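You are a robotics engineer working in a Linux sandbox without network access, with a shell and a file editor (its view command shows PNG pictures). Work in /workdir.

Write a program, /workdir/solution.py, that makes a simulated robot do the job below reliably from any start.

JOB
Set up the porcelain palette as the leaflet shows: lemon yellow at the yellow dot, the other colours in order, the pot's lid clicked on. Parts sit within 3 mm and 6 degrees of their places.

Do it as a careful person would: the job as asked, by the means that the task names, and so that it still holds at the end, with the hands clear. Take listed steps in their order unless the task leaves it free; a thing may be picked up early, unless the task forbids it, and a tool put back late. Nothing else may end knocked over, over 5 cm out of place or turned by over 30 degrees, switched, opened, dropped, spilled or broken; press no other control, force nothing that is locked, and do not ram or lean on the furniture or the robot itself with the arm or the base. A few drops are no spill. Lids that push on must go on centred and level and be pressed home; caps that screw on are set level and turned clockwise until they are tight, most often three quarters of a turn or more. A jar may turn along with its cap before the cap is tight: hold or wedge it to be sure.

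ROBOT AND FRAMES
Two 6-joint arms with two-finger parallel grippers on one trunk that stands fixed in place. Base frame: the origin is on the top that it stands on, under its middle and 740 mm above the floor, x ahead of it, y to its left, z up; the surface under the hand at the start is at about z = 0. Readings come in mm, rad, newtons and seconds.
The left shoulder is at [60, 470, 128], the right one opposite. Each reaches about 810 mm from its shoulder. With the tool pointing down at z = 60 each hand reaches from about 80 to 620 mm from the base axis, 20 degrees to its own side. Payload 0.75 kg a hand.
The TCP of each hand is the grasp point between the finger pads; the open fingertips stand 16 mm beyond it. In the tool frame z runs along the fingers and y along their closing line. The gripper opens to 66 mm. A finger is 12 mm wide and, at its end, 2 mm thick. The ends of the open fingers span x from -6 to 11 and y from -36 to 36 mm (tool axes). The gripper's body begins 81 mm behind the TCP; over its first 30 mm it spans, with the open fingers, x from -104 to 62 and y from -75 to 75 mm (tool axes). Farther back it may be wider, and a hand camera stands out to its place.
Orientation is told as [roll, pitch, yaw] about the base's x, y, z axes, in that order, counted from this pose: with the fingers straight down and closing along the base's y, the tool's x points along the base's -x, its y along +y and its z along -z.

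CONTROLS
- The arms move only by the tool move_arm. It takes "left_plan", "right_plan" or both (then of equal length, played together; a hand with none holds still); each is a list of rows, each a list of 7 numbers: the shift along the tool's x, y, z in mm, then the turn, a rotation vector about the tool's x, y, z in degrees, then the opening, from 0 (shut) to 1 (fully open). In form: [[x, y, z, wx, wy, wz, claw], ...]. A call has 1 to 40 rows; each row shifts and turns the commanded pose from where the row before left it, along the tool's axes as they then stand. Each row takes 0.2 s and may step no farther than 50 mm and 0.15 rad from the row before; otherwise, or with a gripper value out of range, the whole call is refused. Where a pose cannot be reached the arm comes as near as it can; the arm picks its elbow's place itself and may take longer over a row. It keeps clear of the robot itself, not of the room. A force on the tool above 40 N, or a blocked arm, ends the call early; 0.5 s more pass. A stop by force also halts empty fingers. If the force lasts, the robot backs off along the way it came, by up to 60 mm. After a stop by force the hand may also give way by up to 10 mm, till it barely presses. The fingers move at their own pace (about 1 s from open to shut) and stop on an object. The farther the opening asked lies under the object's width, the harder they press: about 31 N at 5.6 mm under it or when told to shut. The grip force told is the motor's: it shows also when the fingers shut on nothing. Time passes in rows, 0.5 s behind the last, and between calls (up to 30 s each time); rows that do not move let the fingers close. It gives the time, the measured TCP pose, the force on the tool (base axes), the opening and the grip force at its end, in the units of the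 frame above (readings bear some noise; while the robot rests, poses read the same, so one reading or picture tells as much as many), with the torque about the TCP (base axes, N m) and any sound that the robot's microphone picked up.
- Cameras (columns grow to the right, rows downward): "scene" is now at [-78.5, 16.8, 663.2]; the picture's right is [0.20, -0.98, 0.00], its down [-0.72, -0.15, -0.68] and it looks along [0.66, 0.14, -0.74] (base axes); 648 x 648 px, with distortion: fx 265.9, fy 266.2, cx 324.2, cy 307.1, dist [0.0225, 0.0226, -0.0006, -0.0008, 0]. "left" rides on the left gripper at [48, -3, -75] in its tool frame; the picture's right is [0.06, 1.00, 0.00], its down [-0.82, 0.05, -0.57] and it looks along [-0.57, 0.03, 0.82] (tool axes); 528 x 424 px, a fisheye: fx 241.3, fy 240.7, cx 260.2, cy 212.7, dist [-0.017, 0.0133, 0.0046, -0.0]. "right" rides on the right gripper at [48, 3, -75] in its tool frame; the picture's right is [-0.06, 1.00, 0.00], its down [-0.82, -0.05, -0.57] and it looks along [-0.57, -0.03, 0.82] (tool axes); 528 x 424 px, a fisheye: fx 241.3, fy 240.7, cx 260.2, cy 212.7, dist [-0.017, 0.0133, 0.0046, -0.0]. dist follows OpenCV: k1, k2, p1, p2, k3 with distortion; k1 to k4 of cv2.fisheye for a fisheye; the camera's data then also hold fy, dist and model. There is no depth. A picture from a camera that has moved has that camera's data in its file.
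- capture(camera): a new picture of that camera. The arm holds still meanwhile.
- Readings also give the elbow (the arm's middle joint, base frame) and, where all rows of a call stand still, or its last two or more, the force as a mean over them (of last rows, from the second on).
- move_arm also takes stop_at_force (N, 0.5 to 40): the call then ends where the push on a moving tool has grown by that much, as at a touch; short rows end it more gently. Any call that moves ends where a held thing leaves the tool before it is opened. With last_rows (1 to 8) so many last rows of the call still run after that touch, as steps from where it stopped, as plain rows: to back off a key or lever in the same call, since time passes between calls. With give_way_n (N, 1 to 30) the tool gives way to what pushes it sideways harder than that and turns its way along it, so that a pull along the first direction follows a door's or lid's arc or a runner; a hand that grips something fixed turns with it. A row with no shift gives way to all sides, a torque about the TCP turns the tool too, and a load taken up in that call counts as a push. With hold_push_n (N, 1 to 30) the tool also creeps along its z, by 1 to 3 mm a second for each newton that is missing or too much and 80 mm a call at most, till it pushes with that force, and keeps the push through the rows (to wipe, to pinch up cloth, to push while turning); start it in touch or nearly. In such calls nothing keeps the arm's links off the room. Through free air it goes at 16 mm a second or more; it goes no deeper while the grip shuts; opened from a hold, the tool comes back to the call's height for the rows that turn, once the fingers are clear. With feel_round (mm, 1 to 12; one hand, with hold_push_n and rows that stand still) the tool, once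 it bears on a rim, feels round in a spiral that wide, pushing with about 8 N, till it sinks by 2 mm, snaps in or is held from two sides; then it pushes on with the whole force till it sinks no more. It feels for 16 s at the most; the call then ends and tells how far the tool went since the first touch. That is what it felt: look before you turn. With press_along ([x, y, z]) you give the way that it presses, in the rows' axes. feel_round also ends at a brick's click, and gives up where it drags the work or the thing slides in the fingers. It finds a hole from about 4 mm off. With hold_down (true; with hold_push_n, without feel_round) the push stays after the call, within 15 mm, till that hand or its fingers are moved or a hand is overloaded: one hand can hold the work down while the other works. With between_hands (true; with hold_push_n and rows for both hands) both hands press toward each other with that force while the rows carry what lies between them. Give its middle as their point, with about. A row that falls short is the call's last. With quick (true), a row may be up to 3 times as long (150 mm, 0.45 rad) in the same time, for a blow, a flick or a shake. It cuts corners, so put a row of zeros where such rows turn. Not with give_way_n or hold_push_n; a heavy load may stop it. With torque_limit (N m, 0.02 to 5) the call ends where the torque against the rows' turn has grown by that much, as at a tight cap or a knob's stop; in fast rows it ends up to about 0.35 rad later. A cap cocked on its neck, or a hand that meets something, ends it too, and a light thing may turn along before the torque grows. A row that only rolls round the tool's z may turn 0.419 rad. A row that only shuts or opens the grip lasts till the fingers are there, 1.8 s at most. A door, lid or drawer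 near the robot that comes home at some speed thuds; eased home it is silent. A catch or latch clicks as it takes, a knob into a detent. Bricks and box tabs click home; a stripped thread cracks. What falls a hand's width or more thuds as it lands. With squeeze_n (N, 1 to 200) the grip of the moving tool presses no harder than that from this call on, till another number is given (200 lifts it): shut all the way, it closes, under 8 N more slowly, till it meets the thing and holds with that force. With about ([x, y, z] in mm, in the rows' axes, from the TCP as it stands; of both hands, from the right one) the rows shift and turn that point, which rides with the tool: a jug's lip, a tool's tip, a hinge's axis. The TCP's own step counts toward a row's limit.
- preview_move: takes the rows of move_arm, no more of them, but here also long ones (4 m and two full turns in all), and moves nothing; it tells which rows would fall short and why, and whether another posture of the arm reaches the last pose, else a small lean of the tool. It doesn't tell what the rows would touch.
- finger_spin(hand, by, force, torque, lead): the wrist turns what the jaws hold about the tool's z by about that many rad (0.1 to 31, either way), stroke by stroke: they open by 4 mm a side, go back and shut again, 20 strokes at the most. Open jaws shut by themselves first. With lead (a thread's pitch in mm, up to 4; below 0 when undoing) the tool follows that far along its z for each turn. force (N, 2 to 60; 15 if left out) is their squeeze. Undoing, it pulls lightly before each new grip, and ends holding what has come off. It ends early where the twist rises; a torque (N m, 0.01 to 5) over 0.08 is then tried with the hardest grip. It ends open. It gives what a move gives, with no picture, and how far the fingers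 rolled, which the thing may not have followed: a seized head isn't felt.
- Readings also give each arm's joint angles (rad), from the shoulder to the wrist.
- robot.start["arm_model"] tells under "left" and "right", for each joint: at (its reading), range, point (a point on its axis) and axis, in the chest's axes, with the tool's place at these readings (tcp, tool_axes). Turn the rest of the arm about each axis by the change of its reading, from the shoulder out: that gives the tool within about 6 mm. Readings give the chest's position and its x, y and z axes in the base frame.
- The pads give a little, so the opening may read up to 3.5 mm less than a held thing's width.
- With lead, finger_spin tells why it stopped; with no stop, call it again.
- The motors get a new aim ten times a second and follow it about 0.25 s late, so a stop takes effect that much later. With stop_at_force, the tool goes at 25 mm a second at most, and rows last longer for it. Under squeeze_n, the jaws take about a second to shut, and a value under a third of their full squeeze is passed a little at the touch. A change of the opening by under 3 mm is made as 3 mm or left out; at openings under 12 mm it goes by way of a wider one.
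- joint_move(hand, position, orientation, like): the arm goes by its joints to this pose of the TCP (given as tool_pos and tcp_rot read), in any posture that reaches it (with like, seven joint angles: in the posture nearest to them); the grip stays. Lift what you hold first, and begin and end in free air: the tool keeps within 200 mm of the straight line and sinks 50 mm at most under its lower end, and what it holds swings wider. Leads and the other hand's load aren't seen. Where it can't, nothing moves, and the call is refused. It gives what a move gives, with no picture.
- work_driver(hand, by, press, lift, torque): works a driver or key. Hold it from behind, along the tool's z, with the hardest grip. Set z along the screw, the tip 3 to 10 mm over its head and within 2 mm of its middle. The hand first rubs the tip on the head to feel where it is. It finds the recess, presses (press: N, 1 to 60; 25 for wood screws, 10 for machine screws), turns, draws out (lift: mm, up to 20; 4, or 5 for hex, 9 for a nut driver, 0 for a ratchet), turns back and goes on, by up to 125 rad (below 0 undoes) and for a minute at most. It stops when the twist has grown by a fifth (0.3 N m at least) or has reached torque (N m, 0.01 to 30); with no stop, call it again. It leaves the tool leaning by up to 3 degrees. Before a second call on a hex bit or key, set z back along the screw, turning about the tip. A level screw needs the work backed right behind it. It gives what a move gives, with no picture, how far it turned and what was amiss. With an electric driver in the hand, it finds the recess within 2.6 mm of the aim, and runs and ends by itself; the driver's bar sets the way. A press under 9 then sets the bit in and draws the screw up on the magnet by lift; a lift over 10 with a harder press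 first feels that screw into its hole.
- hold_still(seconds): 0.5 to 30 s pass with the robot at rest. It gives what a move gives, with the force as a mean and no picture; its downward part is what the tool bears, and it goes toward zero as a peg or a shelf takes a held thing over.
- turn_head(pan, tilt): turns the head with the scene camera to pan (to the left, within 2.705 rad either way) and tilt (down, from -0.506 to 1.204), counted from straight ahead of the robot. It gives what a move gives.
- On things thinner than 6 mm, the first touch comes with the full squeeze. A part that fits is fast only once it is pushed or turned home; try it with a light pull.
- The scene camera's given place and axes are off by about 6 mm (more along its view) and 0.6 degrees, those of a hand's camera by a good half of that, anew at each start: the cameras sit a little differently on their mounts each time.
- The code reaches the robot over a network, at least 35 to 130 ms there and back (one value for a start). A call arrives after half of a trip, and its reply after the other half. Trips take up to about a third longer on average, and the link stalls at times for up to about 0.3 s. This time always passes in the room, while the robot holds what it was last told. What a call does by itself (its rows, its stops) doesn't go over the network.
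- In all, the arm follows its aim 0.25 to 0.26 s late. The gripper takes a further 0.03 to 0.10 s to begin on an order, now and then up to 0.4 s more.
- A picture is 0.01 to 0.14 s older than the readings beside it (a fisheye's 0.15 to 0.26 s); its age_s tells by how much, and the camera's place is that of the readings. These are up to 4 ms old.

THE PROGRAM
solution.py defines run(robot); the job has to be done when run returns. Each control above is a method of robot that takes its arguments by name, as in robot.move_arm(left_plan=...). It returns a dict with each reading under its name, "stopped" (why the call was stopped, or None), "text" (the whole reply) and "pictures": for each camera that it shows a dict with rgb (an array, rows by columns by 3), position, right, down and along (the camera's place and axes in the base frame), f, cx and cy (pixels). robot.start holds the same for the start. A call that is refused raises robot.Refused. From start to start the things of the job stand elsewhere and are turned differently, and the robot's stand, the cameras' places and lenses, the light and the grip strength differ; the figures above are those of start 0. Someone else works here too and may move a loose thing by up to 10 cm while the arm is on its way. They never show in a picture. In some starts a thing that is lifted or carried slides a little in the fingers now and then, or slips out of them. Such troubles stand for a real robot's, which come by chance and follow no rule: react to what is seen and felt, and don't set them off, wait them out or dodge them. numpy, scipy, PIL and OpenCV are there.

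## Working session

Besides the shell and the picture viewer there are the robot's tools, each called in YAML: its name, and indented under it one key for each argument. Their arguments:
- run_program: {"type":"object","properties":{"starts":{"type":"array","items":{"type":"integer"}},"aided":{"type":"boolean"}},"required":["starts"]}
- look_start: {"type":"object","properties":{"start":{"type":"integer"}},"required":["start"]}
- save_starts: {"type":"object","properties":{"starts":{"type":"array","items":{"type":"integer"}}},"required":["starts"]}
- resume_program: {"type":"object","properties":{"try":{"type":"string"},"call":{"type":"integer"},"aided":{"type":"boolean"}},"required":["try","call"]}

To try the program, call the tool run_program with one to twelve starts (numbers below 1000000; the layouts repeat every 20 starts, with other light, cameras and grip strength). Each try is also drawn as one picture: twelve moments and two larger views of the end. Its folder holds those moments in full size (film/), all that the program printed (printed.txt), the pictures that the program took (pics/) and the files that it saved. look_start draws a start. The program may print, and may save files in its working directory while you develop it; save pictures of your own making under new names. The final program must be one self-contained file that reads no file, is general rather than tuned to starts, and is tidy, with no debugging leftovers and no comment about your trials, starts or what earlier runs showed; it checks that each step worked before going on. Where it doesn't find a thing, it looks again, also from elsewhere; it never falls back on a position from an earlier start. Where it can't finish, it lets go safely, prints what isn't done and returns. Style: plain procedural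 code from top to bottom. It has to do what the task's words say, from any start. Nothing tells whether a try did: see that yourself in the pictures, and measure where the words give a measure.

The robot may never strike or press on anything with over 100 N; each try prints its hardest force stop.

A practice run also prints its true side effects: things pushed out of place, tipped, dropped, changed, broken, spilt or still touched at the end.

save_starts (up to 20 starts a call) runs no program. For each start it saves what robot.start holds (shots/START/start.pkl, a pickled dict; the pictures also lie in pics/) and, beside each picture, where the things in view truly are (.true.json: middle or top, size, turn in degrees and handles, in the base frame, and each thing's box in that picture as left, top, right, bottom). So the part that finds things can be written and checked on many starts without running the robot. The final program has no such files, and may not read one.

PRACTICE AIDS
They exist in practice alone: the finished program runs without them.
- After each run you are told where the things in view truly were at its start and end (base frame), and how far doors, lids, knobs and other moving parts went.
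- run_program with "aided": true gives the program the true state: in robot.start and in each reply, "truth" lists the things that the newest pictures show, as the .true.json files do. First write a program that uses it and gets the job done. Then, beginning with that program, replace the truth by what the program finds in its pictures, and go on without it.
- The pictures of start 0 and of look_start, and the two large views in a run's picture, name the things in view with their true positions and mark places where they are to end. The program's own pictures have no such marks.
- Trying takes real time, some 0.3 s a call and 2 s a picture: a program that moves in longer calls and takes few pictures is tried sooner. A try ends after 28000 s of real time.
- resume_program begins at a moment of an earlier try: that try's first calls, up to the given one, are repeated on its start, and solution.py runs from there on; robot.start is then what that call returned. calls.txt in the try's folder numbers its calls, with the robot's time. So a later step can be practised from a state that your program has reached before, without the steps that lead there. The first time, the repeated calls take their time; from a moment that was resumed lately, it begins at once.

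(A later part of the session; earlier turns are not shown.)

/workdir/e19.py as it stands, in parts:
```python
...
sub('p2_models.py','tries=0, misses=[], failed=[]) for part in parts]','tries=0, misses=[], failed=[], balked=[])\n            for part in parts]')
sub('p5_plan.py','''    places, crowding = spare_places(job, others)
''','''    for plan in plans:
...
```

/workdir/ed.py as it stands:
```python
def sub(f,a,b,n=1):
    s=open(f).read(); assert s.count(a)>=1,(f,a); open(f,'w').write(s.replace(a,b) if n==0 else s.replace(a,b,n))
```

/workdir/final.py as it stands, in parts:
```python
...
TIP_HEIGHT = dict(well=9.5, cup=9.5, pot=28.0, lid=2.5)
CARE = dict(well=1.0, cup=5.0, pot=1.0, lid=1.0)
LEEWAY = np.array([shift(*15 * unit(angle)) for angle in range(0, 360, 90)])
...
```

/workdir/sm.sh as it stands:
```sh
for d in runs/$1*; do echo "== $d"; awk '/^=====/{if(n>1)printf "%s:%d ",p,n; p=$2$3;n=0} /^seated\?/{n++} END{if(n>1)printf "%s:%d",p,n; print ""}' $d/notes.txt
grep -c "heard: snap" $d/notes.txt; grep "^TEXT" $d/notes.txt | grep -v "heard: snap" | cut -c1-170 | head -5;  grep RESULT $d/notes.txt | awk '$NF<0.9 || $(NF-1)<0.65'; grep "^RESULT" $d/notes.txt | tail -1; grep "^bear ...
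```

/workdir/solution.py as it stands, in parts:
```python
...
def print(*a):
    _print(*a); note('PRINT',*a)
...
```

run_program:
  starts: [50,17,23,10]

```text
start 50: the program ran to its end; ended at 1705 s after 807 calls; force stops 0; side effects: none; picture: runs/038_start50/film.png
truly, at the start (base frame, mm): porcelain palette middle [329.0, 92.0, 7.0], turned -92.0 degrees; lemon yellow paint well middle [335.0, 399.0, 14.0], turned -97.0 degrees; ochre paint well middle [241.0, -302.0, 14.0], turned -88.0 degrees; orange paint well middle [250.0, 484.0, 14.0], turned -87.0 degrees; scarlet paint well middle [329.0, -300.0, 14.0], turned 87.0 degrees; rose paint well middle [245.0, 320.0, 14.0], turned -92.0 degrees; violet paint well middle [237.0, -138.0, 14.0], turned -83.0 degrees; ultramarine paint well middle [325.0, -136.0, 14.0], turned 87.0 degrees; turquoise paint well middle [333.0, 317.0, 14.0], turned 88.0 degrees; sap green paint well middle [247.0, 402.0, 14.0], turned 93.0 degrees; burnt sienna paint well middle [239.0, -220.0, 14.0], turned 87.0 degrees; slate grey paint well middle [338.0, 481.0, 14.0], turned 88.0 degrees; lamp black paint well middle [327.0, -218.0, 14.0], turned -83.0 degrees; small mixing cup middle [426.0, 478.0, 14.0], turned -92.0 degrees; small mixing cup middle [420.0, 314.0, 14.0], turned -92.0 degrees; small mixing cup middle [413.0, -133.0, 14.0], turned -88.0 degrees
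truly, at the end (base frame, mm): porcelain palette middle [329.0, 92.0, 7.0], turned -92.0 degrees; lemon yellow paint well middle [253.0, 94.0, 18.0], turned 88.0 degrees; ochre paint well middle [265.0, 132.0, 18.0], turned 58.0 degrees; orange paint well middle [293.0, 158.0, 18.0], turned 28.0 degrees; scarlet paint well middle [331.0, 167.0, 18.0], turned -2.0 degrees; rose paint well middle [368.0, 156.0, 18.0], turned -32.0 degrees; violet paint well middle [394.0, 127.0, 18.0], turned -62.0 degrees; ultramarine paint well middle [403.0, 90.0, 18.0], turned -92.0 degrees; turquoise paint well middle [392.0, 53.0, 18.0], turned -122.0 degrees; sap green paint well middle [364.0, 25.0, 18.0], turned -152.0 degrees; burnt sienna paint well middle [325.0, 16.0, 18.0], turned 178.0 degrees; slate grey paint well middle [289.0, 27.0, 18.0], turned 148.0 degrees; lamp black paint well middle [263.0, 57.0, 18.0], turned 118.0 degrees; small mixing cup middle [432.0, 190.0, 18.0], turned 79.0 degrees; small mixing cup middle [231.0, 196.0, 18.0], turned -11.0 degrees; small mixing cup middle [224.0, -7.0, 18.0], turned 1.0 degrees
violet: the fingers do not get round it
The palette is set up.

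start 17: the program ran to its end; ended at 1767 s after 843 calls; force stops 0; side effects: none; picture: runs/038_start17/film.png
truly, at the start (base frame, mm): porcelain palette middle [306.0, -130.0, 7.0], turned -85.0 degrees; lemon yellow paint well middle [306.0, 196.0, 14.0], turned -94.0 degrees; ochre paint well middle [254.0, -515.0, 14.0], turned -89.0 degrees; orange paint well middle [217.0, 277.0, 14.0], turned -84.0 degrees; scarlet paint well middle [342.0, -514.0, 14.0], turned 86.0 degrees; rose paint well middle [219.0, 113.0, 14.0], turned -89.0 degrees; violet paint well middle [251.0, -351.0, 14.0], turned -84.0 degrees; ultramarine paint well middle [339.0, -350.0, 14.0], turned 86.0 degrees; turquoise paint well middle [307.0, 115.0, 14.0], turned 91.0 degrees; sap green paint well middle [218.0, 195.0, 14.0], turned 96.0 degrees; burnt sienna paint well middle [252.0, -433.0, 14.0], turned 86.0 degrees; slate grey paint well middle [305.0, 278.0, 14.0], turned 91.0 degrees; lamp black paint well middle [340.0, -432.0, 14.0], turned -84.0 degrees; small mixing cup middle [393.0, 280.0, 14.0], turned -89.0 degrees; small mixing cup middle [395.0, 116.0, 14.0], turned -89.0 degrees; small mixing cup middle [427.0, -348.0, 14.0], turned -89.0 degrees
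truly, at the end (base frame, mm): porcelain palette middle [306.0, -130.0, 7.0], turned -85.0 degrees; lemon yellow paint well middle [232.0, -136.0, 18.0], turned 95.0 degrees; ochre paint well middle [237.0, -98.0, 18.0], turned 65.0 degrees; orange paint well middle [263.0, -68.0, 18.0], turned 34.0 degrees; scarlet paint well middle [299.0, -56.0, 18.0], turned 5.0 degrees; rose paint well middle [338.0, -63.0, 18.0], turned -25.0 degrees; violet paint well middle [368.0, -87.0, 18.0], turned -55.0 degrees; ultramarine paint well middle [380.0, -124.0, 18.0], turned -85.0 degrees; turquoise paint well middle [374.0, -163.0, 18.0], turned -115.0 degrees; sap green paint well middle [348.0, -192.0, 18.0], turned -145.0 degrees; burnt sienna paint well middle [312.0, -205.0, 18.0], turned -176.0 degrees; slate grey paint well middle [273.0, -198.0, 18.0], turned 155.0 degrees; lamp black paint well middle [244.0, -174.0, 18.0], turned 125.0 degrees; small mixing cup middle [399.0, -21.0, 18.0], turned -54.0 degrees; small mixing cup middle [197.0, -38.0, 18.0], turned -178.0 degrees; small mixing cup middle [415.0, -223.0, 18.0], turned -82.0 degrees
pot: does not sit in its place
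The palette is set up.

start 23: the program ran to its end; ended at 1486 s after 754 calls; force stops 0; side effects: none; picture: runs/038_start23/film.png
truly, at the start (base frame, mm): porcelain palette middle [342.0, 82.0, 7.0], turned -85.0 degrees; lemon yellow paint well middle [318.0, 391.0, 14.0], turned -97.0 degrees; ochre paint well middle [242.0, -307.0, 14.0], turned -90.0 degrees; orange paint well middle [233.0, 475.0, 14.0], turned -87.0 degrees; scarlet paint well middle [330.0, -307.0, 14.0], turned 85.0 degrees; rose paint well middle [228.0, 311.0, 14.0], turned -92.0 degrees; violet paint well middle [242.0, -143.0, 14.0], turned -85.0 degrees; ultramarine paint well middle [330.0, -143.0, 14.0], turned 85.0 degrees; turquoise paint well middle [316.0, 309.0, 14.0], turned 88.0 degrees; sap green paint well middle [230.0, 393.0, 14.0], turned 93.0 degrees; burnt sienna paint well middle [242.0, -225.0, 14.0], turned 85.0 degrees; slate grey paint well middle [321.0, 473.0, 14.0], turned 88.0 degrees; lamp black paint well middle [330.0, -225.0, 14.0], turned -85.0 degrees; small mixing cup middle [409.0, 470.0, 14.0], turned -92.0 degrees; small mixing cup middle [404.0, 306.0, 14.0], turned -92.0 degrees; small mixing cup middle [418.0, -143.0, 14.0], turned -90.0 degrees
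truly, at the end (base frame, mm): porcelain palette middle [341.0, 83.0, 7.0], turned -85.0 degrees; lemon yellow paint well middle [266.0, 76.0, 18.0], turned 95.0 degrees; ochre paint well middle [273.0, 114.0, 18.0], turned 65.0 degrees; orange paint well middle [299.0, 143.0, 18.0], turned 35.0 degrees; scarlet paint well middle [334.0, 158.0, 18.0], turned 5.0 degrees; rose paint well middle [373.0, 151.0, 18.0], turned -25.0 degrees; violet paint well middle [403.0, 126.0, 18.0], turned -55.0 degrees; ultramarine paint well middle [416.0, 89.0, 18.0], turned -85.0 degrees; turquoise paint well middle [410.0, 51.0, 18.0], turned -115.0 degrees; sap green paint well middle [384.0, 21.0, 18.0], turned -145.0 degrees; burnt sienna paint well middle [347.0, 7.0, 18.0], turned -175.0 degrees; slate grey paint well middle [310.0, 14.0, 18.0], turned 155.0 degrees; lamp black paint well middle [280.0, 39.0, 18.0], turned 125.0 degrees; small mixing cup middle [433.0, 192.0, 18.0], turned 3.0 degrees; small mixing cup middle [232.0, 175.0, 18.0], turned -88.0 degrees; small mixing cup middle [451.0, -9.0, 18.0], turned -34.0 degrees
rose: not clearly seen
The palette is set up.

start 10: the program ran to its end; ended at 1577 s after 775 calls; force stops 0; side effects: none; picture: runs/038_start10/film.png
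truly, at the start (base frame, mm): porcelain palette middle [329.0, 92.0, 7.0], turned -92.0 degrees; lemon yellow paint well middle [335.0, 399.0, 14.0], turned -97.0 degrees; ochre paint well middle [241.0, -302.0, 14.0], turned -88.0 degrees; orange paint well middle [250.0, 484.0, 14.0], turned -87.0 degrees; scarlet paint well middle [329.0, -300.0, 14.0], turned 87.0 degrees; rose paint well middle [245.0, 320.0, 14.0], turned -92.0 degrees; violet paint well middle [237.0, -138.0, 14.0], turned -83.0 degrees; ultramarine paint well middle [325.0, -136.0, 14.0], turned 87.0 degrees; turquoise paint well middle [333.0, 317.0, 14.0], turned 88.0 degrees; sap green paint well middle [247.0, 402.0, 14.0], turned 93.0 degrees; burnt sienna paint well middle [239.0, -220.0, 14.0], turned 87.0 degrees; slate grey paint well middle [338.0, 481.0, 14.0], turned 88.0 degrees; lamp black paint well middle [327.0, -218.0, 14.0], turned -83.0 degrees; small mixing cup middle [426.0, 478.0, 14.0], turned -92.0 degrees; small mixing cup middle [421.0, 314.0, 14.0], turned -92.0 degrees; small mixing cup middle [413.0, -133.0, 14.0], turned -88.0 degrees
truly, at the end (base frame, mm): porcelain palette middle [328.0, 91.0, 7.0], turned -92.0 degrees; lemon yellow paint well middle [253.0, 95.0, 18.0], turned 88.0 degrees; ochre paint well middle [265.0, 131.0, 18.0], turned 58.0 degrees; orange paint well middle [293.0, 158.0, 18.0], turned 28.0 degrees; scarlet paint well middle [331.0, 167.0, 18.0], turned -2.0 degrees; rose paint well middle [368.0, 156.0, 18.0], turned -32.0 degrees; violet paint well middle [394.0, 127.0, 18.0], turned -62.0 degrees; ultramarine paint well middle [404.0, 89.0, 18.0], turned -91.0 degrees; turquoise paint well middle [392.0, 52.0, 18.0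], turned -122.0 degrees; sap green paint well middle [364.0, 25.0, 18.0], turned -152.0 degrees; burnt sienna paint well middle [326.0, 16.0, 18.0], turned 178.0 degrees; slate grey paint well middle [289.0, 28.0, 18.0], turned 148.0 degrees; lamp black paint well middle [262.0, 56.0, 18.0], turned 118.0 degrees; small mixing cup middle [433.0, 189.0, 18.0], turned 80.0 degrees; small mixing cup middle [231.0, 195.0, 18.0], turned -10.0 degrees; small mixing cup middle [224.0, -7.0, 18.0], turned 0.0 degrees
sap green: stopped in row 6 (left hand): the held thing left the tool; the commanded pose is now the measured one
The palette is set up.
```

```bash
cd /workdir && sh sm.sh 038; grep -c ADOPT runs/038*/notes.txt; for r in 037_start17 038_start17; do awk '/===== pot/{f=1;print;next} /=====/{f=0} f' runs/$r/notes.txt | cut -c1-150 | grep  "^off\|^seated\|^plan\|^PRINT\|RESULT\|^height\|^held\|^depth\|^palette" | awk '/^height/{printf "%s ",$2;next}{print}' | head -50; done;  awk '/===== violet/{f=1;print;next} /=====/{f=0} f' runs/038_start50/notes.txt | cut -c1-150 | head -30
```

```text
== runs/038_start10

1
TEXT 391 move_arm stopped in row 6 (left hand): the held thing left the tool; the commanded pose is now the measured one ['stopped in row 6 (left hand): the held thing le
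RESULT rose [-0.7  0.7 -0.5 -0.1  1.4 -0.3] 98 0.88 0.88
RESULT violet [ 0.1 -0.2 -0.3 -0.3 -0.1 -0.2] 62 0.63 0.95
RESULT lid [ 0.3 -0.6 -1.1  0.3  0.4  0. ] 43 0.83 0.98
bear 17 0.00 [-0.5  0.1  0.2] [1.16, -1.79, 15.68]
== runs/038_start17
pot:2 
1
RESULT lemon yellow [-0.2 -0.3 -0.4 -0.   0.1 -0.3] 49 0.50 1.00
RESULT pot [ 1.6 -2.4  4.1 -6.  -3.9 -0. ] 51 0.80 0.59
RESULT lid [-0.1 -1.2 -0.1 -0.  -0.  -0. ] 31 0.60 1.07
RESULT lid [ 0.1 -0.6 -0.4  0.   0.  -0. ] 52 1.00 1.02
bear 17 0.00 [-1.1 -2.2 -2. ] [1.57, 3.14, 16.14]
== runs/038_start23
sapgreen:2 
1
RESULT sap green [ 0.9 -0.6  0.1  0.3 -2.   0.3] 102 0.91 0.88
RESULT lid [-0.2 -0.2 -0.1  0.   0.1  0. ] 51 0.98 1.00
bear 17 0.00 [-1.2  1.  -2. ] [5.29, -7.16, 15.69]
== runs/038_start50

1
RESULT sap green [ 0.5  0.6 -0.7  1.  -0.7 -0.4] 100 0.89 0.86
RESULT lid [-0.2 -1.2 -0.2  0.  -0.  -0. ] 44 0.85 1.02
bear 17 0.00 [-2.2  2.4 -0.3] [3.49, -6.26, 17.69]
runs/038_start10/notes.txt:2
runs/038_start17/notes.txt:2
runs/038_start23/notes.txt:0
runs/038_start50/notes.txt:0
plan left 4.07 True (270, -28) [ 299.7 -141.3] 34.53
plan left 3.07 True (270, -28) [ 299.7 -141.3] 34.53
depth [ 0.   0.2  0.2  0.  -0.  -0. ] 57 57 
held [-0.  -2.   1.  -0.2  0.2  0. ] [1, 57] 0.90 48.80
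held [-0.  -0.2 -0.2 -0.2  0.3  0. ] [55, 57] 0.87 48.80
palette [-1.5 -2.3  6.5  0.1 -3.4 -1.6] 260 0.75
held [ 0.  -0.2 -0.1 -0.3  0.2  0. ] [57, 58] 0.90 48.80
palette [-0.8 -0.6  1.1 -0.1  0.1 -0.3] 242 0.74
off [ 2.   0.4 -4.4  0.2 -0.2  0.2]
held [ 0.  -0.4 -0.1 -0.4  0.2 -0. ] [48, 48] 0.76 48.80
palette [-1.4 -0.7 -0.1 -0.2 -0.  -0.1] 194 0.70
off [ 1.8  0.5 -2.2  0.4 -0.2 -0.2]
held [-0.  -1.  -0.2 -0.9  0.1 -0. ] [42, 53] 0.67 48.80
palette [ 0.  -0.3 -0.1  0.   0.1  0. ] 192 0.71
off [-0.4  1.3 -2.8  0.3  0.  -0. ]
held [ 0.  -1.1  0.  -1.8  0.2 -0. ] [29, 58] 0.92 48.80 SLID [ 0.  -1.1  0.  -1.8  0.2 -0. ]
palette [ 0.2  0.3  0.4 -0.  -0.1  0. ] 212 0.70
off [-1.1 -1.8  2.7 -2.   0.4  0. ]
6.49 7.19 5.69 2.19 2.29 1.89 2.19 2.29 held [ 0.4 -2.3  2.2 -6.1 -0.4 -0. ] [4, 40] 0.66 48.50 SLID [ 0.4 -2.3  2.2 -6.1 -0.4 -0. ]
palette [-0.2 -0.3 -0.3  0.   0.   0. ] 174 0.69
seated? [ 0.1  2.7  5.  -6.3 -0.4 -0. ]
depth [ 0.  -0.2 -0.2 -0.1  0.  -0. ] 53 54 
held [-0.4 -2.  -0.7 -1.4  0.4  0. ] [33, 53] 0.87 48.50
held [ 0.2 -0.4  0.   0.3 -0.2  0. ] [32, 49] 0.80 48.20 SLID [ 0.2 -0.4  0.   0.3 -0.2  0. ]
palette [ 2.4  1.4 -0.6  0.5  0.1  0.8] 208 0.69
off [-2.7  0.3 -2.  -0.2 -0.2 -0.7]
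held [-0.2  0.9 -0.1  1.8  0.3 -0. ] [24, 52] 0.85 48.00 SLID [-0.2  0.9 -0.1  1.8  0.3 -0. ]
palette [ 0.1  0.1 -0.2 -0.2 -0.1  0. ] 207 0.70
off [-0.2  1.2  0.8  1.8  0.4 -0. ]
held [ 0.  -0.9  0.4 -1.7  0.1  0. ] [27, 50] 0.81 48.00 SLID [ 0.  -0.9  0.4 -1.7  0.1  0. ]
palette [-0.5 -0.1  0.4 -0.3 -0.1 -0.2] 195 0.70
off [ 0.4 -0.3 -1.4 -1.4  0.   0. ]
0.98 0.88 held [ 1.1  1.4  1.2  0.7 -1.1  0. ] [30, 37] 0.48 47.80
palette [-0.5 -0.2 -0.2  0.3  0.  -0. ] 169 0.70
seated? [-0.3  0.9  1.2 -0.  -0.   0.2]
palette [3.6 0.9 0.6 0.3 0.  0.7] 375 0.82
RESULT pot [ 1.3 -1.4  3.8 -5.  -3.1  0. ] 58 0.91 0.55
PRINT pot: does not sit in its place
plan right 0.00 True (0, 0) [ 299.5 -141.1] 4.55
plan right -1.00 True (0, 0) [ 299.5 -141.1] 4.55
depth [-0.5 -0.1  0.8 -0.1  0.4 -0. ] 43 46 
held [-2.8  0.1  2.1  0.5  1.1 -0. ] [17, 43] 0.66 48.20
held [-0.3 -0.   0.4 -0.1  0.2  0. ] [45, 44] 0.69 48.20
palette [-1.9  0.   2.  -1.7 -2.2  1.2] 330 0.83
held [-0.4 -0.1  0.8 -0.3  0.3  0. ] [45, 48] 0.69 48.20
palette [-0.4  1.   0.5  0.2  0.   0. ] 317 0.84
off [ 1.3 -0.2 -0.   0.  -0.1 -0.1]
held [-0.2 -0.1  0.6 -0.2  0.1 -0. ] [42, 46] 0.65 48.20
palette [-0.4  0.7  0.   0.  -0.1  0.2] 285 0.81
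off [ 0.2 -0.4  0.1 -0.  -0.   0. ]
plan left 4.13 True (270, -28) [ 299.3 -142.4] 34.52
plan left 3.13 True (270, -28) [ 299.3 -142.4] 34.52
depth [ 0.  -0.4 -0.3 -0.1  0.  -0. ] 58 59 
held [ 0.  -2.   1.3 -0.4  0.1  0. ] [4, 58] 0.89 48.80
held [ 0.  -0.2 -0.1 -0.3  0.   0. ] [54, 58] 0.83 48.80
palette [-2.1 -1.6  6.4  0.3 -3.3 -1.8] 248 0.72
held [ 0.  -0.4 -0.2 -0.6  0.   0. ] [54, 57] 0.83 48.80
palette [-0.6 -1.1  0.7 -0.1 -0.1  0. ] 232 0.71
off [-0.1 -0.2  0.1  0.   0.  -0.1]
held [ 0.  -0.6 -0.3 -0.6 -0.   0. ] [38, 43] 0.58 48.80
palette [-1.8 -1.  -0.  -0.3  0.1 -0.3] 165 0.63
off [ 0.2  0.6 -5.4  0.1 -0.1  0.2]
1.94 1.34 1.44 1.34 1.74 held [ 0.  -0.5  0.4 -1.4  0.  -0. ] [21, 42] 0.66 48.80 SLID [ 0.  -0.5  0.4 -1.4  0.  -0. ]
palette [ 0.3 -0.2 -0.1 -0.2 -0.  -0.1] 165 0.65
seated? [ 0.   1.6  2.3 -1.  -0.1 -0.1]
palette [ 1.9  1.2  0.3  0.5 -0.1  0.3] 294 0.75
RESULT pot [ 1.6 -2.4  4.1 -6.  -3.9 -0. ] 51 0.80 0.59
PRINT pot: does not sit in its place
plan right 0.00 True (0, 0) [ 299.  -142.2] 4.52
plan right -1.00 True (0, 0) [ 299.  -142.2] 4.52
depth [-0.2 -0.   1.1 -0.1 -0.  -0. ] 40 44 
held [-1.9  0.3  1.   0.9  0.6 -0. ] [11, 40] 0.62 49.00
held [-0.1  0.   0.  -0.   0.1 -0. ] [39, 39] 0.61 49.00
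palette [-1.  -0.7  2.7 -1.6 -2.1  1.4] 313 0.80
held [-0.1  0.   0.3  0.   0.  -0. ] [40, 41] 0.62 49.00
palette [ 0.   0.8  0.6  0.1 -0.   0.1] 289 0.76
off [-0.6 -1.9 -0.  -0.1  0.1 -0.2]
held [-0.1  0.   0.6 -0.  -0.   0. ] [40, 42] 0.62 49.00
palette [-0.9  0.7 -0.1  0.1  0.3  0. ] 247 0.72
off [ 1.1 -0.9 -0.5  0.  -0.2 -0.1]
held [-0.1  0.   0.5 -0.   0.  -0. ] [40, 42] 0.62 49.00
palette [-0.  -0.3 -0.1 -0.1  0.  -0. ] 251 0.72
off [ 0.9 -1.1  0.8 -0.1  0.2 -0.1]
held [-0.1  0.   0.7 -0.  -0.1  0. ] [40, 43] 0.62 49.00
palette [ 0.2  0.2  0.1  0.1 -0.  -0.1] 242 0.70
off [ 0.3  0.8 -0.9  0.  -0.  -0. ]
4.11 -0.79 -0.99 held [ 2.   0.   0.3  0.  -2.5  0. ] [20, 43] 0.66 48.80 SLID [ 2.   0.   0.3  0.  -2.5  0. ]
palette [-1.1  0.6  0.2 -0.1  0.  -0.1] 232 0.69
seated? [ 1.8 -0.3 -0.9  0.2 -2.5  0.1]
palette [ 1.5 -1.2 -0.1  0.2 -0.3 -0.1] 340 0.77
RESULT pot [ 1.2 -0.4 -0.9 -0.6 -1.6 -0. ] 62 0.97 0.90
===== violet
#view 60 call 241
survey [330.8  94.8] -1.77 13 13 1.22
plan left 5.02 True (0, -28) [396.9 130.3] -61.77
#view 61 call 245
found -0.64 {'violet': 1.06, 'ultramarine': 1.05, 'burnt sienna': 0.85, 'lamp black': 0.51}
colour [61.8 26.9 83.6] 0.00
colour [61.8 27.  83.6] 0.00
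first [ 241.3 -135.8   -0.1] [-4.  -2.2  0.6] [-4.4 -1.9] -87.36 110 0.98
plan left 4.15 True (0, -28) [396.9 130.3] -61.77
settle [-1.9 -0.2  3.8] [-2.1  0.7 -1.9  1.5 -0.1 -0.3] [ 1.3  0.8  1.1  0.1  0.9 -0.3]
settle [ 1.4 -0.5  4.6] [ 0.1  3.1  5.5 -1.2 -7.6  4. ] [ 1.3  0.8  1.1  0.1  0.9 -0.3]
settle [ 1.3  0.6 -4.3] [ 1.5 -0.8  1.3  0.1 -0.7  1.7] [ 1.3  0.8  1.1  0.1  0.9 -0.3]
#view 62 call 251
second [ 236.3 -138.     0.9] [-4.4 -1.5] -87.87 87 0.89 30.00
settle [-0.3  0.1  4.6] [ 1.3  4.4  4.3  0.1 -8.8  1.3] [ 1.3  0.8  1.1  0.1  0.8 -0.3]
settle [-0.9 -1.1  3.3] [-0.3  8.1  5.   0.3 -8.2 -1.4] [ 1.3  0.8  1.1  0.1  0.8 -0.3]
settle [-0.3  0.7 -6.3] [-0.6  2.3 -1.   0.4  1.1 -4.4] [ 1.3  0.8  1.1  0.1  0.8 -0.3]
PRINT violet: the fingers do not get round it
#view 63 call 258
survey [330.7  94.8] -1.76 12 13 1.06
#view 64 call 261
survey [328.7  94.7] -1.68 12 13 1.06
#view 65 call 264
survey [330.5  95.2] -1.62 12 13 1.06
#view 66 call 267
survey [329.8  95. ] -1.66 12 13 1.06
#view 67 call 269
found 4.89 {'violet': 1.31}
colour [55.7 30.  78.5] 0.00
```

```bash
cd /workdir && cat t74.py; for d in runs/03[0124678]*; do echo -n "$d: "; awk '/===== pot/{f=1;next} /=====/{f=0} f' $d/notes.txt | grep "^plan" | head -1 | tr '\n' ' ';  awk '/===== lid/{f=1;next} /=====/{f=0} f' $d/notes.txt | grep "^plan" | head -1; done; cat runs/03[0124678]*/notes.txt | grep "^plan" | grep True | awk '$3>3.5' | awk '{print $2,$3,$5,$6}' | wc -l
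```

```text
import sys
from dev import *
exec(open('final.py').read())
class R0: pass
can_reach=lambda *a:True
_lg=list_grips
def table(tag):
    for s in range(20):
        r=R0();r.start=pickle.load(open(f'shots/{s}/start.pkl','rb'))
        job=dict(robot=r,arms=[make_arm(r,n) for n in ('right','left')],parts=list_parts(),palette=None,trays=[],leaflet=0.)
        if s not in CACHE:
            v=make_view(r.start['pictures']['scene']);T=json.load(open(glob.glob(f'shots/{s}/pics/*scene*.true.json')[0]));T=T if isinstance(T,list) else T.get('things',T)
            CACHE[s]=T
        T=CACHE[s];g=lambda k:[t for t in T if k in t['name']]
        p=g('palette')[0];pal=flat(*p['centre'][:2],0,p['yaw']+90);job['palette']=pal
        job['leaflet']=pal[0,3]+HALF_PLATE*abs(pal[0,:2]).sum()+5
        W={n:np.array(g(n)[0]['centre']) for n in PAINTS if g(n)}
        if len(W)<12: print(s,'hidden');continue
        ex=lambda a,b:flat(*(2*W[a]-W[b])[:2],TRAY,0)
        cups=[ex('turquoise','rose'),ex('slate grey','orange'),ex('ultramarine','violet'),ex('scarlet','ochre')]
        job['trays']=[flat(*w[:2],TRAY,0) for w in W.values()]+cups
        for q in job['parts'][:12]: q['placed']=True
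        job['parts'][16]['pose']=ex('lemon yellow','sap green');job['parts'][17]['pose']=ex('lamp black','burnt sienna')
        for q,c in zip(job['parts'][12:16],cups): q['pose']=c
        share_out_cups(job,{q['name']:0 for q in job['parts']})
        out=[]
        for q in job['parts'][12:16]:
            txt=''
            for _ in range(3):
                try: pl=choose_plan(job,list_plans(job,q),q)
                except RuntimeError: txt+='NONE';break
                t=pl['goal']@pl['grip']['pose'];w=t[:3,3]-200*t[:3,2]-pl['arm']['point'][1]
                if pl['final']: txt+=f"{pl['arm']['name'][0]} {pl['grip']['name'][1]:3d} {norm(w+(0,0,45)):.0f} {pl['cost']:.1f}";break
                txt+='> ';q['pose']=pl['goal']
            q['placed']=True;out.append(txt.rjust(20))
        print(tag,s,pal[:2,3].round(),*out)
CACHE={}
if __name__=='__main__':

    table('now')
runs/030_start16: plan left 0.00 True (90, 0) [301.9  85.8] 95.31 plan right 1.92 True (0, -20) [301.8  85.8] 65.32
runs/030_start17: plan left 3.36 False (210, 0) [140.  40.] 150.00 plan right 1.02 True (0, -20) [ 298.3 -142.8] 4.96
runs/031_start15: plan left 0.00 True (60, 0) [347.   74.7] 4.91 plan right 2.26 True (0, -28) [346.9  74.8] 64.92
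runs/031_start17: plan left 4.03 True (330, -28) [ 298.6 -141.1] -25.39 plan right 1.02 True (0, -20) [ 298.2 -140.8] 4.62
runs/031_start21: plan left 2.97 True (240, -28) [ 319.9 -116.9] 55.41 plan right 0.00 True (90, 0) [ 319.7 -116.7] -4.58
runs/031_start24: plan left 3.45 False (210, 0) [140.   0.] 150.00 plan right 0.90 True (150, 10) [ 330.9 -129.2] -0.22
runs/032_start22: plan left 0.76 True (60, -10) [340.  -15.6] -123.09 plan right 0.27 True (150, -10) [340.1 -15.6] -93.12
runs/032_start23: plan left 0.00 True (60, 0) [350.7  78.3] 4.83 plan right 2.39 True (0, -28) [350.8  78.4] 64.84
runs/032_start25: plan left 1.02 True (0, -20) [344.1 -31.7] -63.00 runs/032_start26: plan left 0.00 True (60, 0) [337.2  66.3] 2.77 plan right 1.79 True (0, -20) [336.9  66.3] 62.80
runs/034_start41: plan left 2.81 True (300, -28) [ 318.  -113.9] -4.51 plan right 0.00 True (90, 0) [ 318.  -113.9] -4.52
runs/034_start44: plan left 3.59 False (210, 10) [125.   0.] 150.00 plan right 0.22 True (90, 0) [ 330.  -132.8] -0.61
runs/034_start45: plan left 1.10 True (0, -20) [345.9 -38.4] -63.43 plan right 0.25 True (0, -10) [345.8 -38.3] 26.59
runs/036_start50: plan left 0.00 True (90, 0) [329.7  95.6] 88.34 plan right 2.59 True (30, -28) [329.6  95.7] 28.32
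runs/037_start17: plan left 4.07 True (270, -28) [ 299.7 -141.3] 34.53 plan right 1.01 True (0, -20) [ 299.6 -141.1] 4.54
runs/037_start26: plan left 0.00 True (60, 0) [334.2  68.5] 4.51 plan right 1.81 True (30, -20) [333.7  68.5] 34.50
runs/037_start50: plan left 0.00 True (90, 0) [337.7  84.6] 90.55 plan right 2.37 True (0, -28) [338.   84.6] 60.54
runs/038_start10: plan left 0.00 True (90, 0) [336.4  94. ] 88.07 plan right 2.64 True (0, -28) [336.3  94. ] 58.06
runs/038_start17: plan left 4.13 True (270, -28) [ 299.3 -142.4] 34.52 plan right 1.02 True (0, -20) [ 299.2 -142.3] 4.52
runs/038_start23: plan left 0.00 True (60, 0) [351.3  79.8] 4.92 plan right 2.43 True (0, -28) [351.3  79.8] 64.91
runs/038_start50: plan left 0.00 True (90, 0) [329.4  95.2] 88.31 plan right 2.57 True (0, -28) [329.4  95.3] 58.27
87
```

```bash
cd /workdir && python - <<'E'
from ed import sub
sub('p5_plan.py','cup=5.0, pot=1.0','cup=5.0, pot=2.0')
E
python mkfinal.py && cp final.py solution.py && grep -n "open(\|imwrite\|pickle\|note(\|MERIT\|reply\"\]" solution.py; head -30 solution.py; md5sum solution.py
```

```text
unused top set()
1399 lines; no docstring: ['frame', 'is_free']
393:LEAST_MERIT = dict(well=0.4, lid=0.62, pot=0.4, cup=0.55)
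480:            if merit[at] < LEAST_MERIT[kind]:
"""Set up the porcelain palette as its leaflet shows: twelve paint wells, four mixing cups, the pot and its lid.

The head's camera finds the palette and the parts. The hand's camera then measures each part before the grip, in the
fingers and over its seat, by fitting edge models to the picture. Poses are 4 x 4 matrices in mm; angles are in degrees,
except for joint angles.
"""
import cv2
import numpy as np
from scipy.optimize import linear_sum_assignment
from scipy.spatial.transform import Rotation

inv = np.linalg.inv
norm = np.linalg.norm
DOWN = np.diag([-1.0, 1.0, -1.0, 1.0])


# ---------------------------------------------------------------- poses

def frame(rotation, position):
    pose = np.eye(4)
    pose[:3, :3], pose[:3, 3] = rotation, position
    return pose


def shift(x=0.0, y=0.0, z=0.0):
    return frame(np.eye(3), (x, y, z))


def twist(step):
    """Pose from a shift (mm) and a rotation vector (degrees)."""
58c0b8a84dd0e22c55c75503364bcf50  solution.py
```

run_program:
  starts: [54,55,56,57,58,59]

```text
start 54: the program ran to its end; ended at 1684 s after 858 calls; force stops 0; side effects: none; picture: runs/039_start54/film.png
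truly, at the start (base frame, mm): porcelain palette middle [330.0, 74.0, 7.0], turned -88.0 degrees; lemon yellow paint well middle [315.0, 383.0, 14.0], turned -101.0 degrees; ochre paint well middle [242.0, -307.0, 14.0], turned -90.0 degrees; orange paint well middle [236.0, 474.0, 14.0], turned -91.0 degrees; scarlet paint well middle [330.0, -307.0, 14.0], turned 85.0 degrees; rose paint well middle [219.0, 311.0, 14.0], turned -96.0 degrees; violet paint well middle [242.0, -143.0, 14.0], turned -85.0 degrees; ultramarine paint well middle [330.0, -143.0, 14.0], turned 85.0 degrees; turquoise paint well middle [306.0, 302.0, 14.0], turned 84.0 degrees; sap green paint well middle [228.0, 393.0, 14.0], turned 89.0 degrees; burnt sienna paint well middle [242.0, -225.0, 14.0], turned 85.0 degrees; slate grey paint well middle [324.0, 465.0, 14.0], turned 84.0 degrees; lamp black paint well middle [330.0, -225.0, 14.0], turned -85.0 degrees; small mixing cup middle [411.0, 455.0, 14.0], turned -96.0 degrees; small mixing cup middle [394.0, 292.0, 14.0], turned -96.0 degrees; small mixing cup middle [418.0, -143.0, 14.0], turned -90.0 degrees
truly, at the end (base frame, mm): porcelain palette middle [330.0, 74.0, 7.0], turned -88.0 degrees; lemon yellow paint well middle [254.0, 71.0, 18.0], turned 92.0 degrees; ochre paint well middle [264.0, 109.0, 18.0], turned 62.0 degrees; orange paint well middle [289.0, 137.0, 18.0], turned 32.0 degrees; scarlet paint well middle [326.0, 149.0, 18.0], turned 2.0 degrees; rose paint well middle [364.0, 141.0, 18.0], turned -27.0 degrees; violet paint well middle [393.0, 114.0, 18.0], turned -58.0 degrees; ultramarine paint well middle [405.0, 77.0, 18.0], turned -88.0 degrees; turquoise paint well middle [396.0, 40.0, 18.0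], turned -118.0 degrees; sap green paint well middle [370.0, 11.0, 18.0], turned -148.0 degrees; burnt sienna paint well middle [333.0, -1.0, 18.0], turned -178.0 degrees; slate grey paint well middle [295.0, 7.0, 18.0], turned 153.0 degrees; lamp black paint well middle [267.0, 34.0, 18.0], turned 122.0 degrees; small mixing cup middle [426.0, 179.0, 18.0], turned -96.0 degrees; small mixing cup middle [224.0, 171.0, 18.0], turned -97.0 degrees; small mixing cup middle [435.0, -23.0, 18.0], turned -23.0 degrees
violet: does not sit in its place
The palette is set up.

start 55: the program ran to its end; ended at 1896 s after 912 calls; force stops 0; side effects: none; picture: runs/039_start55/film.png
truly, at the start (base frame, mm): porcelain palette middle [349.0, 79.0, 7.0], turned -85.0 degrees; lemon yellow paint well middle [315.0, 393.0, 14.0], turned -95.0 degrees; ochre paint well middle [243.0, -301.0, 14.0], turned -93.0 degrees; orange paint well middle [227.0, 475.0, 14.0], turned -85.0 degrees; scarlet paint well middle [331.0, -305.0, 14.0], turned 82.0 degrees; rose paint well middle [228.0, 311.0, 14.0], turned -90.0 degrees; violet paint well middle [251.0, -137.0, 14.0], turned -88.0 degrees; ultramarine paint well middle [339.0, -141.0, 14.0], turned 82.0 degrees; turquoise paint well middle [316.0, 311.0, 14.0], turned 90.0 degrees; sap green paint well middle [227.0, 393.0, 14.0], turned 95.0 degrees; burnt sienna paint well middle [247.0, -219.0, 14.0], turned 82.0 degrees; slate grey paint well middle [315.0, 475.0, 14.0], turned 90.0 degrees; lamp black paint well middle [335.0, -223.0, 14.0], turned -88.0 degrees; small mixing cup middle [403.0, 475.0, 14.0], turned -90.0 degrees; small mixing cup middle [404.0, 311.0, 14.0], turned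 -90.0 degrees; small mixing cup middle [427.0, -146.0, 14.0], turned -93.0 degrees
truly, at the end (base frame, mm): porcelain palette middle [348.0, 80.0, 7.0], turned -85.0 degrees; lemon yellow paint well middle [273.0, 73.0, 18.0], turned 95.0 degrees; ochre paint well middle [280.0, 112.0, 18.0], turned 65.0 degrees; orange paint well middle [305.0, 142.0, 18.0], turned 35.0 degrees; scarlet paint well middle [341.0, 155.0, 18.0], turned 5.0 degrees; rose paint well middle [380.0, 148.0, 18.0], turned -25.0 degrees; violet paint well middle [410.0, 123.0, 18.0], turned -55.0 degrees; ultramarine paint well middle [422.0, 87.0, 18.0], turned -85.0 degrees; turquoise paint well middle [416.0, 48.0, 18.0], turned -115.0 degrees; sap green paint well middle [391.0, 18.0, 18.0], turned -145.0 degrees; burnt sienna paint well middle [354.0, 5.0, 18.0], turned -175.0 degrees; slate grey paint well middle [316.0, 12.0, 18.0], turned 154.0 degrees; lamp black paint well middle [286.0, 38.0, 18.0], turned 124.0 degrees; small mixing cup middle [439.0, 189.0, 18.0], turned 0.0 degrees; small mixing cup middle [238.0, 172.0, 18.0], turned -94.0 degrees; small mixing cup middle [457.0, -12.0, 18.0], turned -56.0 degrees
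rose: has slid too far in the fingers
The palette is set up.

start 56: the program ran to its end; ended at 1739 s after 870 calls; force stops 0; side effects: none; picture: runs/039_start56/film.png
truly, at the start (base frame, mm): porcelain palette middle [300.0, 88.0, 7.0], turned -84.0 degrees; lemon yellow paint well middle [323.0, 396.0, 14.0], turned -92.0 degrees; ochre paint well middle [241.0, -309.0, 14.0], turned -92.0 degrees; orange paint well middle [231.0, 474.0, 14.0], turned -82.0 degrees; scarlet paint well middle [329.0, -312.0, 14.0], turned 83.0 degrees; rose paint well middle [239.0, 310.0, 14.0], turned -87.0 degrees; violet paint well middle [246.0, -146.0, 14.0], turned -87.0 degrees; ultramarine paint well middle [334.0, -148.0, 14.0], turned 83.0 degrees; turquoise paint well middle [326.0, 314.0, 14.0], turned 93.0 degrees; sap green paint well middle [235.0, 392.0, 14.0], turned 98.0 degrees; burnt sienna paint well middle [244.0, -228.0, 14.0], turned 83.0 degrees; slate grey paint well middle [319.0, 478.0, 14.0], turned 93.0 degrees; lamp black paint well middle [332.0, -230.0, 14.0], turned -87.0 degrees; small mixing cup middle [407.0, 482.0, 14.0], turned -87.0 degrees; small mixing cup middle [414.0, 318.0, 14.0], turned -87.0 degrees; small mixing cup middle [422.0, -151.0, 14.0], turned -92.0 degrees
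truly, at the end (base frame, mm): porcelain palette middle [299.0, 87.0, 7.0], turned -85.0 degrees; lemon yellow paint well middle [225.0, 80.0, 18.0], turned 96.0 degrees; ochre paint well middle [231.0, 119.0, 18.0], turned 65.0 degrees; orange paint well middle [256.0, 149.0, 18.0], turned 35.0 degrees; scarlet paint well middle [291.0, 162.0, 18.0], turned 5.0 degrees; rose paint well middle [330.0, 156.0, 18.0], turned -25.0 degrees; violet paint well middle [360.0, 131.0, 18.0], turned -55.0 degrees; ultramarine paint well middle [374.0, 94.0, 18.0], turned -85.0 degrees; turquoise paint well middle [367.0, 56.0, 18.0], turned -115.0 degrees; sap green paint well middle [342.0, 26.0, 18.0], turned -145.0 degrees; burnt sienna paint well middle [306.0, 13.0, 18.0], turned -175.0 degrees; slate grey paint well middle [268.0, 20.0, 18.0], turned 155.0 degrees; lamp black paint well middle [237.0, 44.0, 18.0], turned 126.0 degrees; small mixing cup middle [391.0, 197.0, 18.0], turned -79.0 degrees; small mixing cup middle [190.0, 179.0, 18.0], turned 10.0 degrees; small mixing cup middle [409.0, -4.0, 18.0], turned -29.0 degrees
scarlet: not clearly seen
The palette is set up.

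start 57: the program ran to its end; ended at 1584 s after 802 calls; force stops 0; side effects: none; picture: runs/039_start57/film.png
truly, at the start (base frame, mm): porcelain palette middle [306.0, -130.0, 7.0], turned -85.0 degrees; lemon yellow paint well middle [306.0, 196.0, 14.0], turned -94.0 degrees; ochre paint well middle [254.0, -515.0, 14.0], turned -89.0 degrees; orange paint well middle [217.0, 277.0, 14.0], turned -84.0 degrees; scarlet paint well middle [342.0, -514.0, 14.0], turned 86.0 degrees; rose paint well middle [219.0, 113.0, 14.0], turned -89.0 degrees; violet paint well middle [251.0, -351.0, 14.0], turned -84.0 degrees; ultramarine paint well middle [339.0, -350.0, 14.0], turned 86.0 degrees; turquoise paint well middle [307.0, 115.0, 14.0], turned 91.0 degrees; sap green paint well middle [218.0, 195.0, 14.0], turned 96.0 degrees; burnt sienna paint well middle [252.0, -433.0, 14.0], turned 86.0 degrees; slate grey paint well middle [305.0, 278.0, 14.0], turned 91.0 degrees; lamp black paint well middle [340.0, -432.0, 14.0], turned -84.0 degrees; small mixing cup middle [393.0, 280.0, 14.0], turned -89.0 degrees; small mixing cup middle [395.0, 116.0, 14.0], turned -89.0 degrees; small mixing cup middle [427.0, -348.0, 14.0], turned -89.0 degrees
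truly, at the end (base frame, mm): porcelain palette middle [306.0, -130.0, 7.0], turned -85.0 degrees; lemon yellow paint well middle [231.0, -137.0, 18.0], turned 95.0 degrees; ochre paint well middle [239.0, -99.0, 18.0], turned 65.0 degrees; orange paint well middle [263.0, -68.0, 18.0], turned 35.0 degrees; scarlet paint well middle [299.0, -55.0, 18.0], turned 5.0 degrees; rose paint well middle [338.0, -62.0, 18.0], turned -26.0 degrees; violet paint well middle [368.0, -87.0, 18.0], turned -54.0 degrees; ultramarine paint well middle [380.0, -124.0, 18.0], turned -85.0 degrees; turquoise paint well middle [374.0, -162.0, 18.0], turned -115.0 degrees; sap green paint well middle [349.0, -191.0, 18.0], turned -145.0 degrees; burnt sienna paint well middle [312.0, -205.0, 18.0], turned -175.0 degrees; slate grey paint well middle [273.0, -198.0, 18.0], turned 155.0 degrees; lamp black paint well middle [245.0, -172.0, 18.0], turned 125.0 degrees; small mixing cup middle [398.0, -21.0, 18.0], turned -65.0 degrees; small mixing cup middle [197.0, -38.0, 18.0], turned 153.0 degrees; small mixing cup middle [415.0, -223.0, 18.0], turned -82.0 degrees
cup 1: has slid too far in the fingers
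The palette is set up.

start 58: the program ran to its end; ended at 1644 s after 824 calls; force stops 0; side effects: none; picture: runs/039_start58/film.png
truly, at the start (base frame, mm): porcelain palette middle [333.0, 71.0, 7.0], turned -93.0 degrees; lemon yellow paint well middle [329.0, 403.0, 14.0], turned -97.0 degrees; ochre paint well middle [248.0, -324.0, 14.0], turned -84.0 degrees; orange paint well middle [244.0, 488.0, 14.0], turned -87.0 degrees; scarlet paint well middle [336.0, -315.0, 14.0], turned 91.0 degrees; rose paint well middle [238.0, 324.0, 14.0], turned -92.0 degrees; violet paint well middle [232.0, -161.0, 14.0], turned -79.0 degrees; ultramarine paint well middle [319.0, -152.0, 14.0], turned 91.0 degrees; turquoise paint well middle [326.0, 321.0, 14.0], turned 88.0 degrees; sap green paint well middle [241.0, 406.0, 14.0], turned 93.0 degrees; burnt sienna paint well middle [240.0, -243.0, 14.0], turned 91.0 degrees; slate grey paint well middle [332.0, 485.0, 14.0], turned 88.0 degrees; lamp black paint well middle [328.0, -234.0, 14.0], turned -79.0 degrees; small mixing cup middle [420.0, 482.0, 14.0], turned -92.0 degrees; small mixing cup middle [414.0, 318.0, 14.0], turned -92.0 degrees; small mixing cup middle [407.0, -143.0, 14.0], turned -84.0 degrees
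truly, at the end (base frame, mm): porcelain palette middle [333.0, 71.0, 7.0], turned -93.0 degrees; lemon yellow paint well middle [258.0, 75.0, 18.0], turned 87.0 degrees; ochre paint well middle [270.0, 112.0, 18.0], turned 57.0 degrees; orange paint well middle [298.0, 138.0, 18.0], turned 27.0 degrees; scarlet paint well middle [337.0, 145.0, 18.0], turned -3.0 degrees; rose paint well middle [375.0, 133.0, 18.0], turned -33.0 degrees; violet paint well middle [399.0, 105.0, 18.0], turned -63.0 degrees; ultramarine paint well middle [408.0, 67.0, 18.0], turned -93.0 degrees; turquoise paint well middle [396.0, 30.0, 18.0], turned -123.0 degrees; sap green paint well middle [367.0, 3.0, 18.0], turned -154.0 degrees; burnt sienna paint well middle [328.0, -5.0, 18.0], turned 177.0 degrees; slate grey paint well middle [292.0, 8.0, 18.0], turned 147.0 degrees; lamp black paint well middle [265.0, 37.0, 18.0], turned 117.0 degrees; small mixing cup middle [440.0, 166.0, 18.0], turned 87.0 degrees; small mixing cup middle [238.0, 176.0, 18.0], turned -3.0 degrees; small mixing cup middle [226.0, -25.0, 18.0], turned 7.0 degrees
orange: not clearly seen
The palette is set up.

start 59: the program ran to its end; ended at 1466 s after 766 calls; force stops 0; side effects: none; picture: runs/039_start59/film.png
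truly, at the start (base frame, mm): porcelain palette middle [331.0, 42.0, 7.0], turned -91.0 degrees; lemon yellow paint well middle [322.0, 342.0, 14.0], turned -91.0 degrees; ochre paint well middle [243.0, -359.0, 14.0], turned -90.0 degrees; orange paint well middle [228.0, 417.0, 14.0], turned -81.0 degrees; scarlet paint well middle [331.0, -359.0, 14.0], turned 85.0 degrees; rose paint well middle [240.0, 254.0, 14.0], turned -86.0 degrees; violet paint well middle [244.0, -195.0, 14.0], turned -85.0 degrees; ultramarine paint well middle [332.0, -195.0, 14.0], turned 85.0 degrees; turquoise paint well middle [328.0, 260.0, 14.0], turned 94.0 degrees; sap green paint well middle [234.0, 335.0, 14.0], turned 99.0 degrees; burnt sienna paint well middle [244.0, -277.0, 14.0], turned 85.0 degrees; slate grey paint well middle [316.0, 424.0, 14.0], turned 94.0 degrees; lamp black paint well middle [332.0, -277.0, 14.0], turned -85.0 degrees; small mixing cup middle [403.0, 430.0, 14.0], turned -86.0 degrees; small mixing cup middle [415.0, 266.0, 14.0], turned -86.0 degrees; small mixing cup middle [420.0, -196.0, 14.0], turned -90.0 degrees
truly, at the end (base frame, mm): porcelain palette middle [330.0, 43.0, 7.0], turned -92.0 degrees; lemon yellow paint well middle [254.0, 46.0, 18.0], turned 88.0 degrees; ochre paint well middle [266.0, 82.0, 18.0], turned 58.0 degrees; orange paint well middle [294.0, 110.0, 18.0], turned 28.0 degrees; scarlet paint well middle [331.0, 119.0, 18.0], turned -2.0 degrees; rose paint well middle [369.0, 107.0, 18.0], turned -32.0 degrees; violet paint well middle [396.0, 79.0, 18.0], turned -62.0 degrees; ultramarine paint well middle [405.0, 41.0, 18.0], turned -92.0 degrees; turquoise paint well middle [393.0, 4.0, 18.0],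 turned -122.0 degrees; sap green paint well middle [365.0, -23.0, 18.0], turned -151.0 degrees; burnt sienna paint well middle [327.0, -32.0, 18.0], turned 178.0 degrees; slate grey paint well middle [291.0, -21.0, 18.0], turned 148.0 degrees; lamp black paint well middle [264.0, 7.0, 18.0], turned 118.0 degrees; small mixing cup middle [231.0, 147.0, 18.0], turned 3.0 degrees; small mixing cup middle [433.0, 141.0, 18.0], turned 92.0 degrees; small mixing cup middle [226.0, -55.0, 18.0], turned -2.0 degrees
orange: stopped in row 5 (left hand): the held thing left the tool; the commanded pose is now the measured one
The palette is set up.
```

```bash
cd /workdir && md5sum solution.py final.py && ls runs/039_start54/film && python - <<'E'
import cv2,glob,numpy as np
ims=[]
for d in sorted(glob.glob('runs/039_*')):
    im=cv2.imread(d+'/film.png');print(im.shape)
E
```

```text
58c0b8a84dd0e22c55c75503364bcf50  solution.py
58c0b8a84dd0e22c55c75503364bcf50  final.py
00_0s.png
01_76s.png
02_125s.png
03_240s.png
04_436s.png
05_650s.png
06_770s.png
07_936s.png
08_1197s.png
09_1399s.png
10_1479s.png
11_1684s.png
(1000, 1280, 3)
(1000, 1280, 3)
(1000, 1280, 3)
(1000, 1280, 3)
(1000, 1280, 3)
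(1000, 1280, 3)
```

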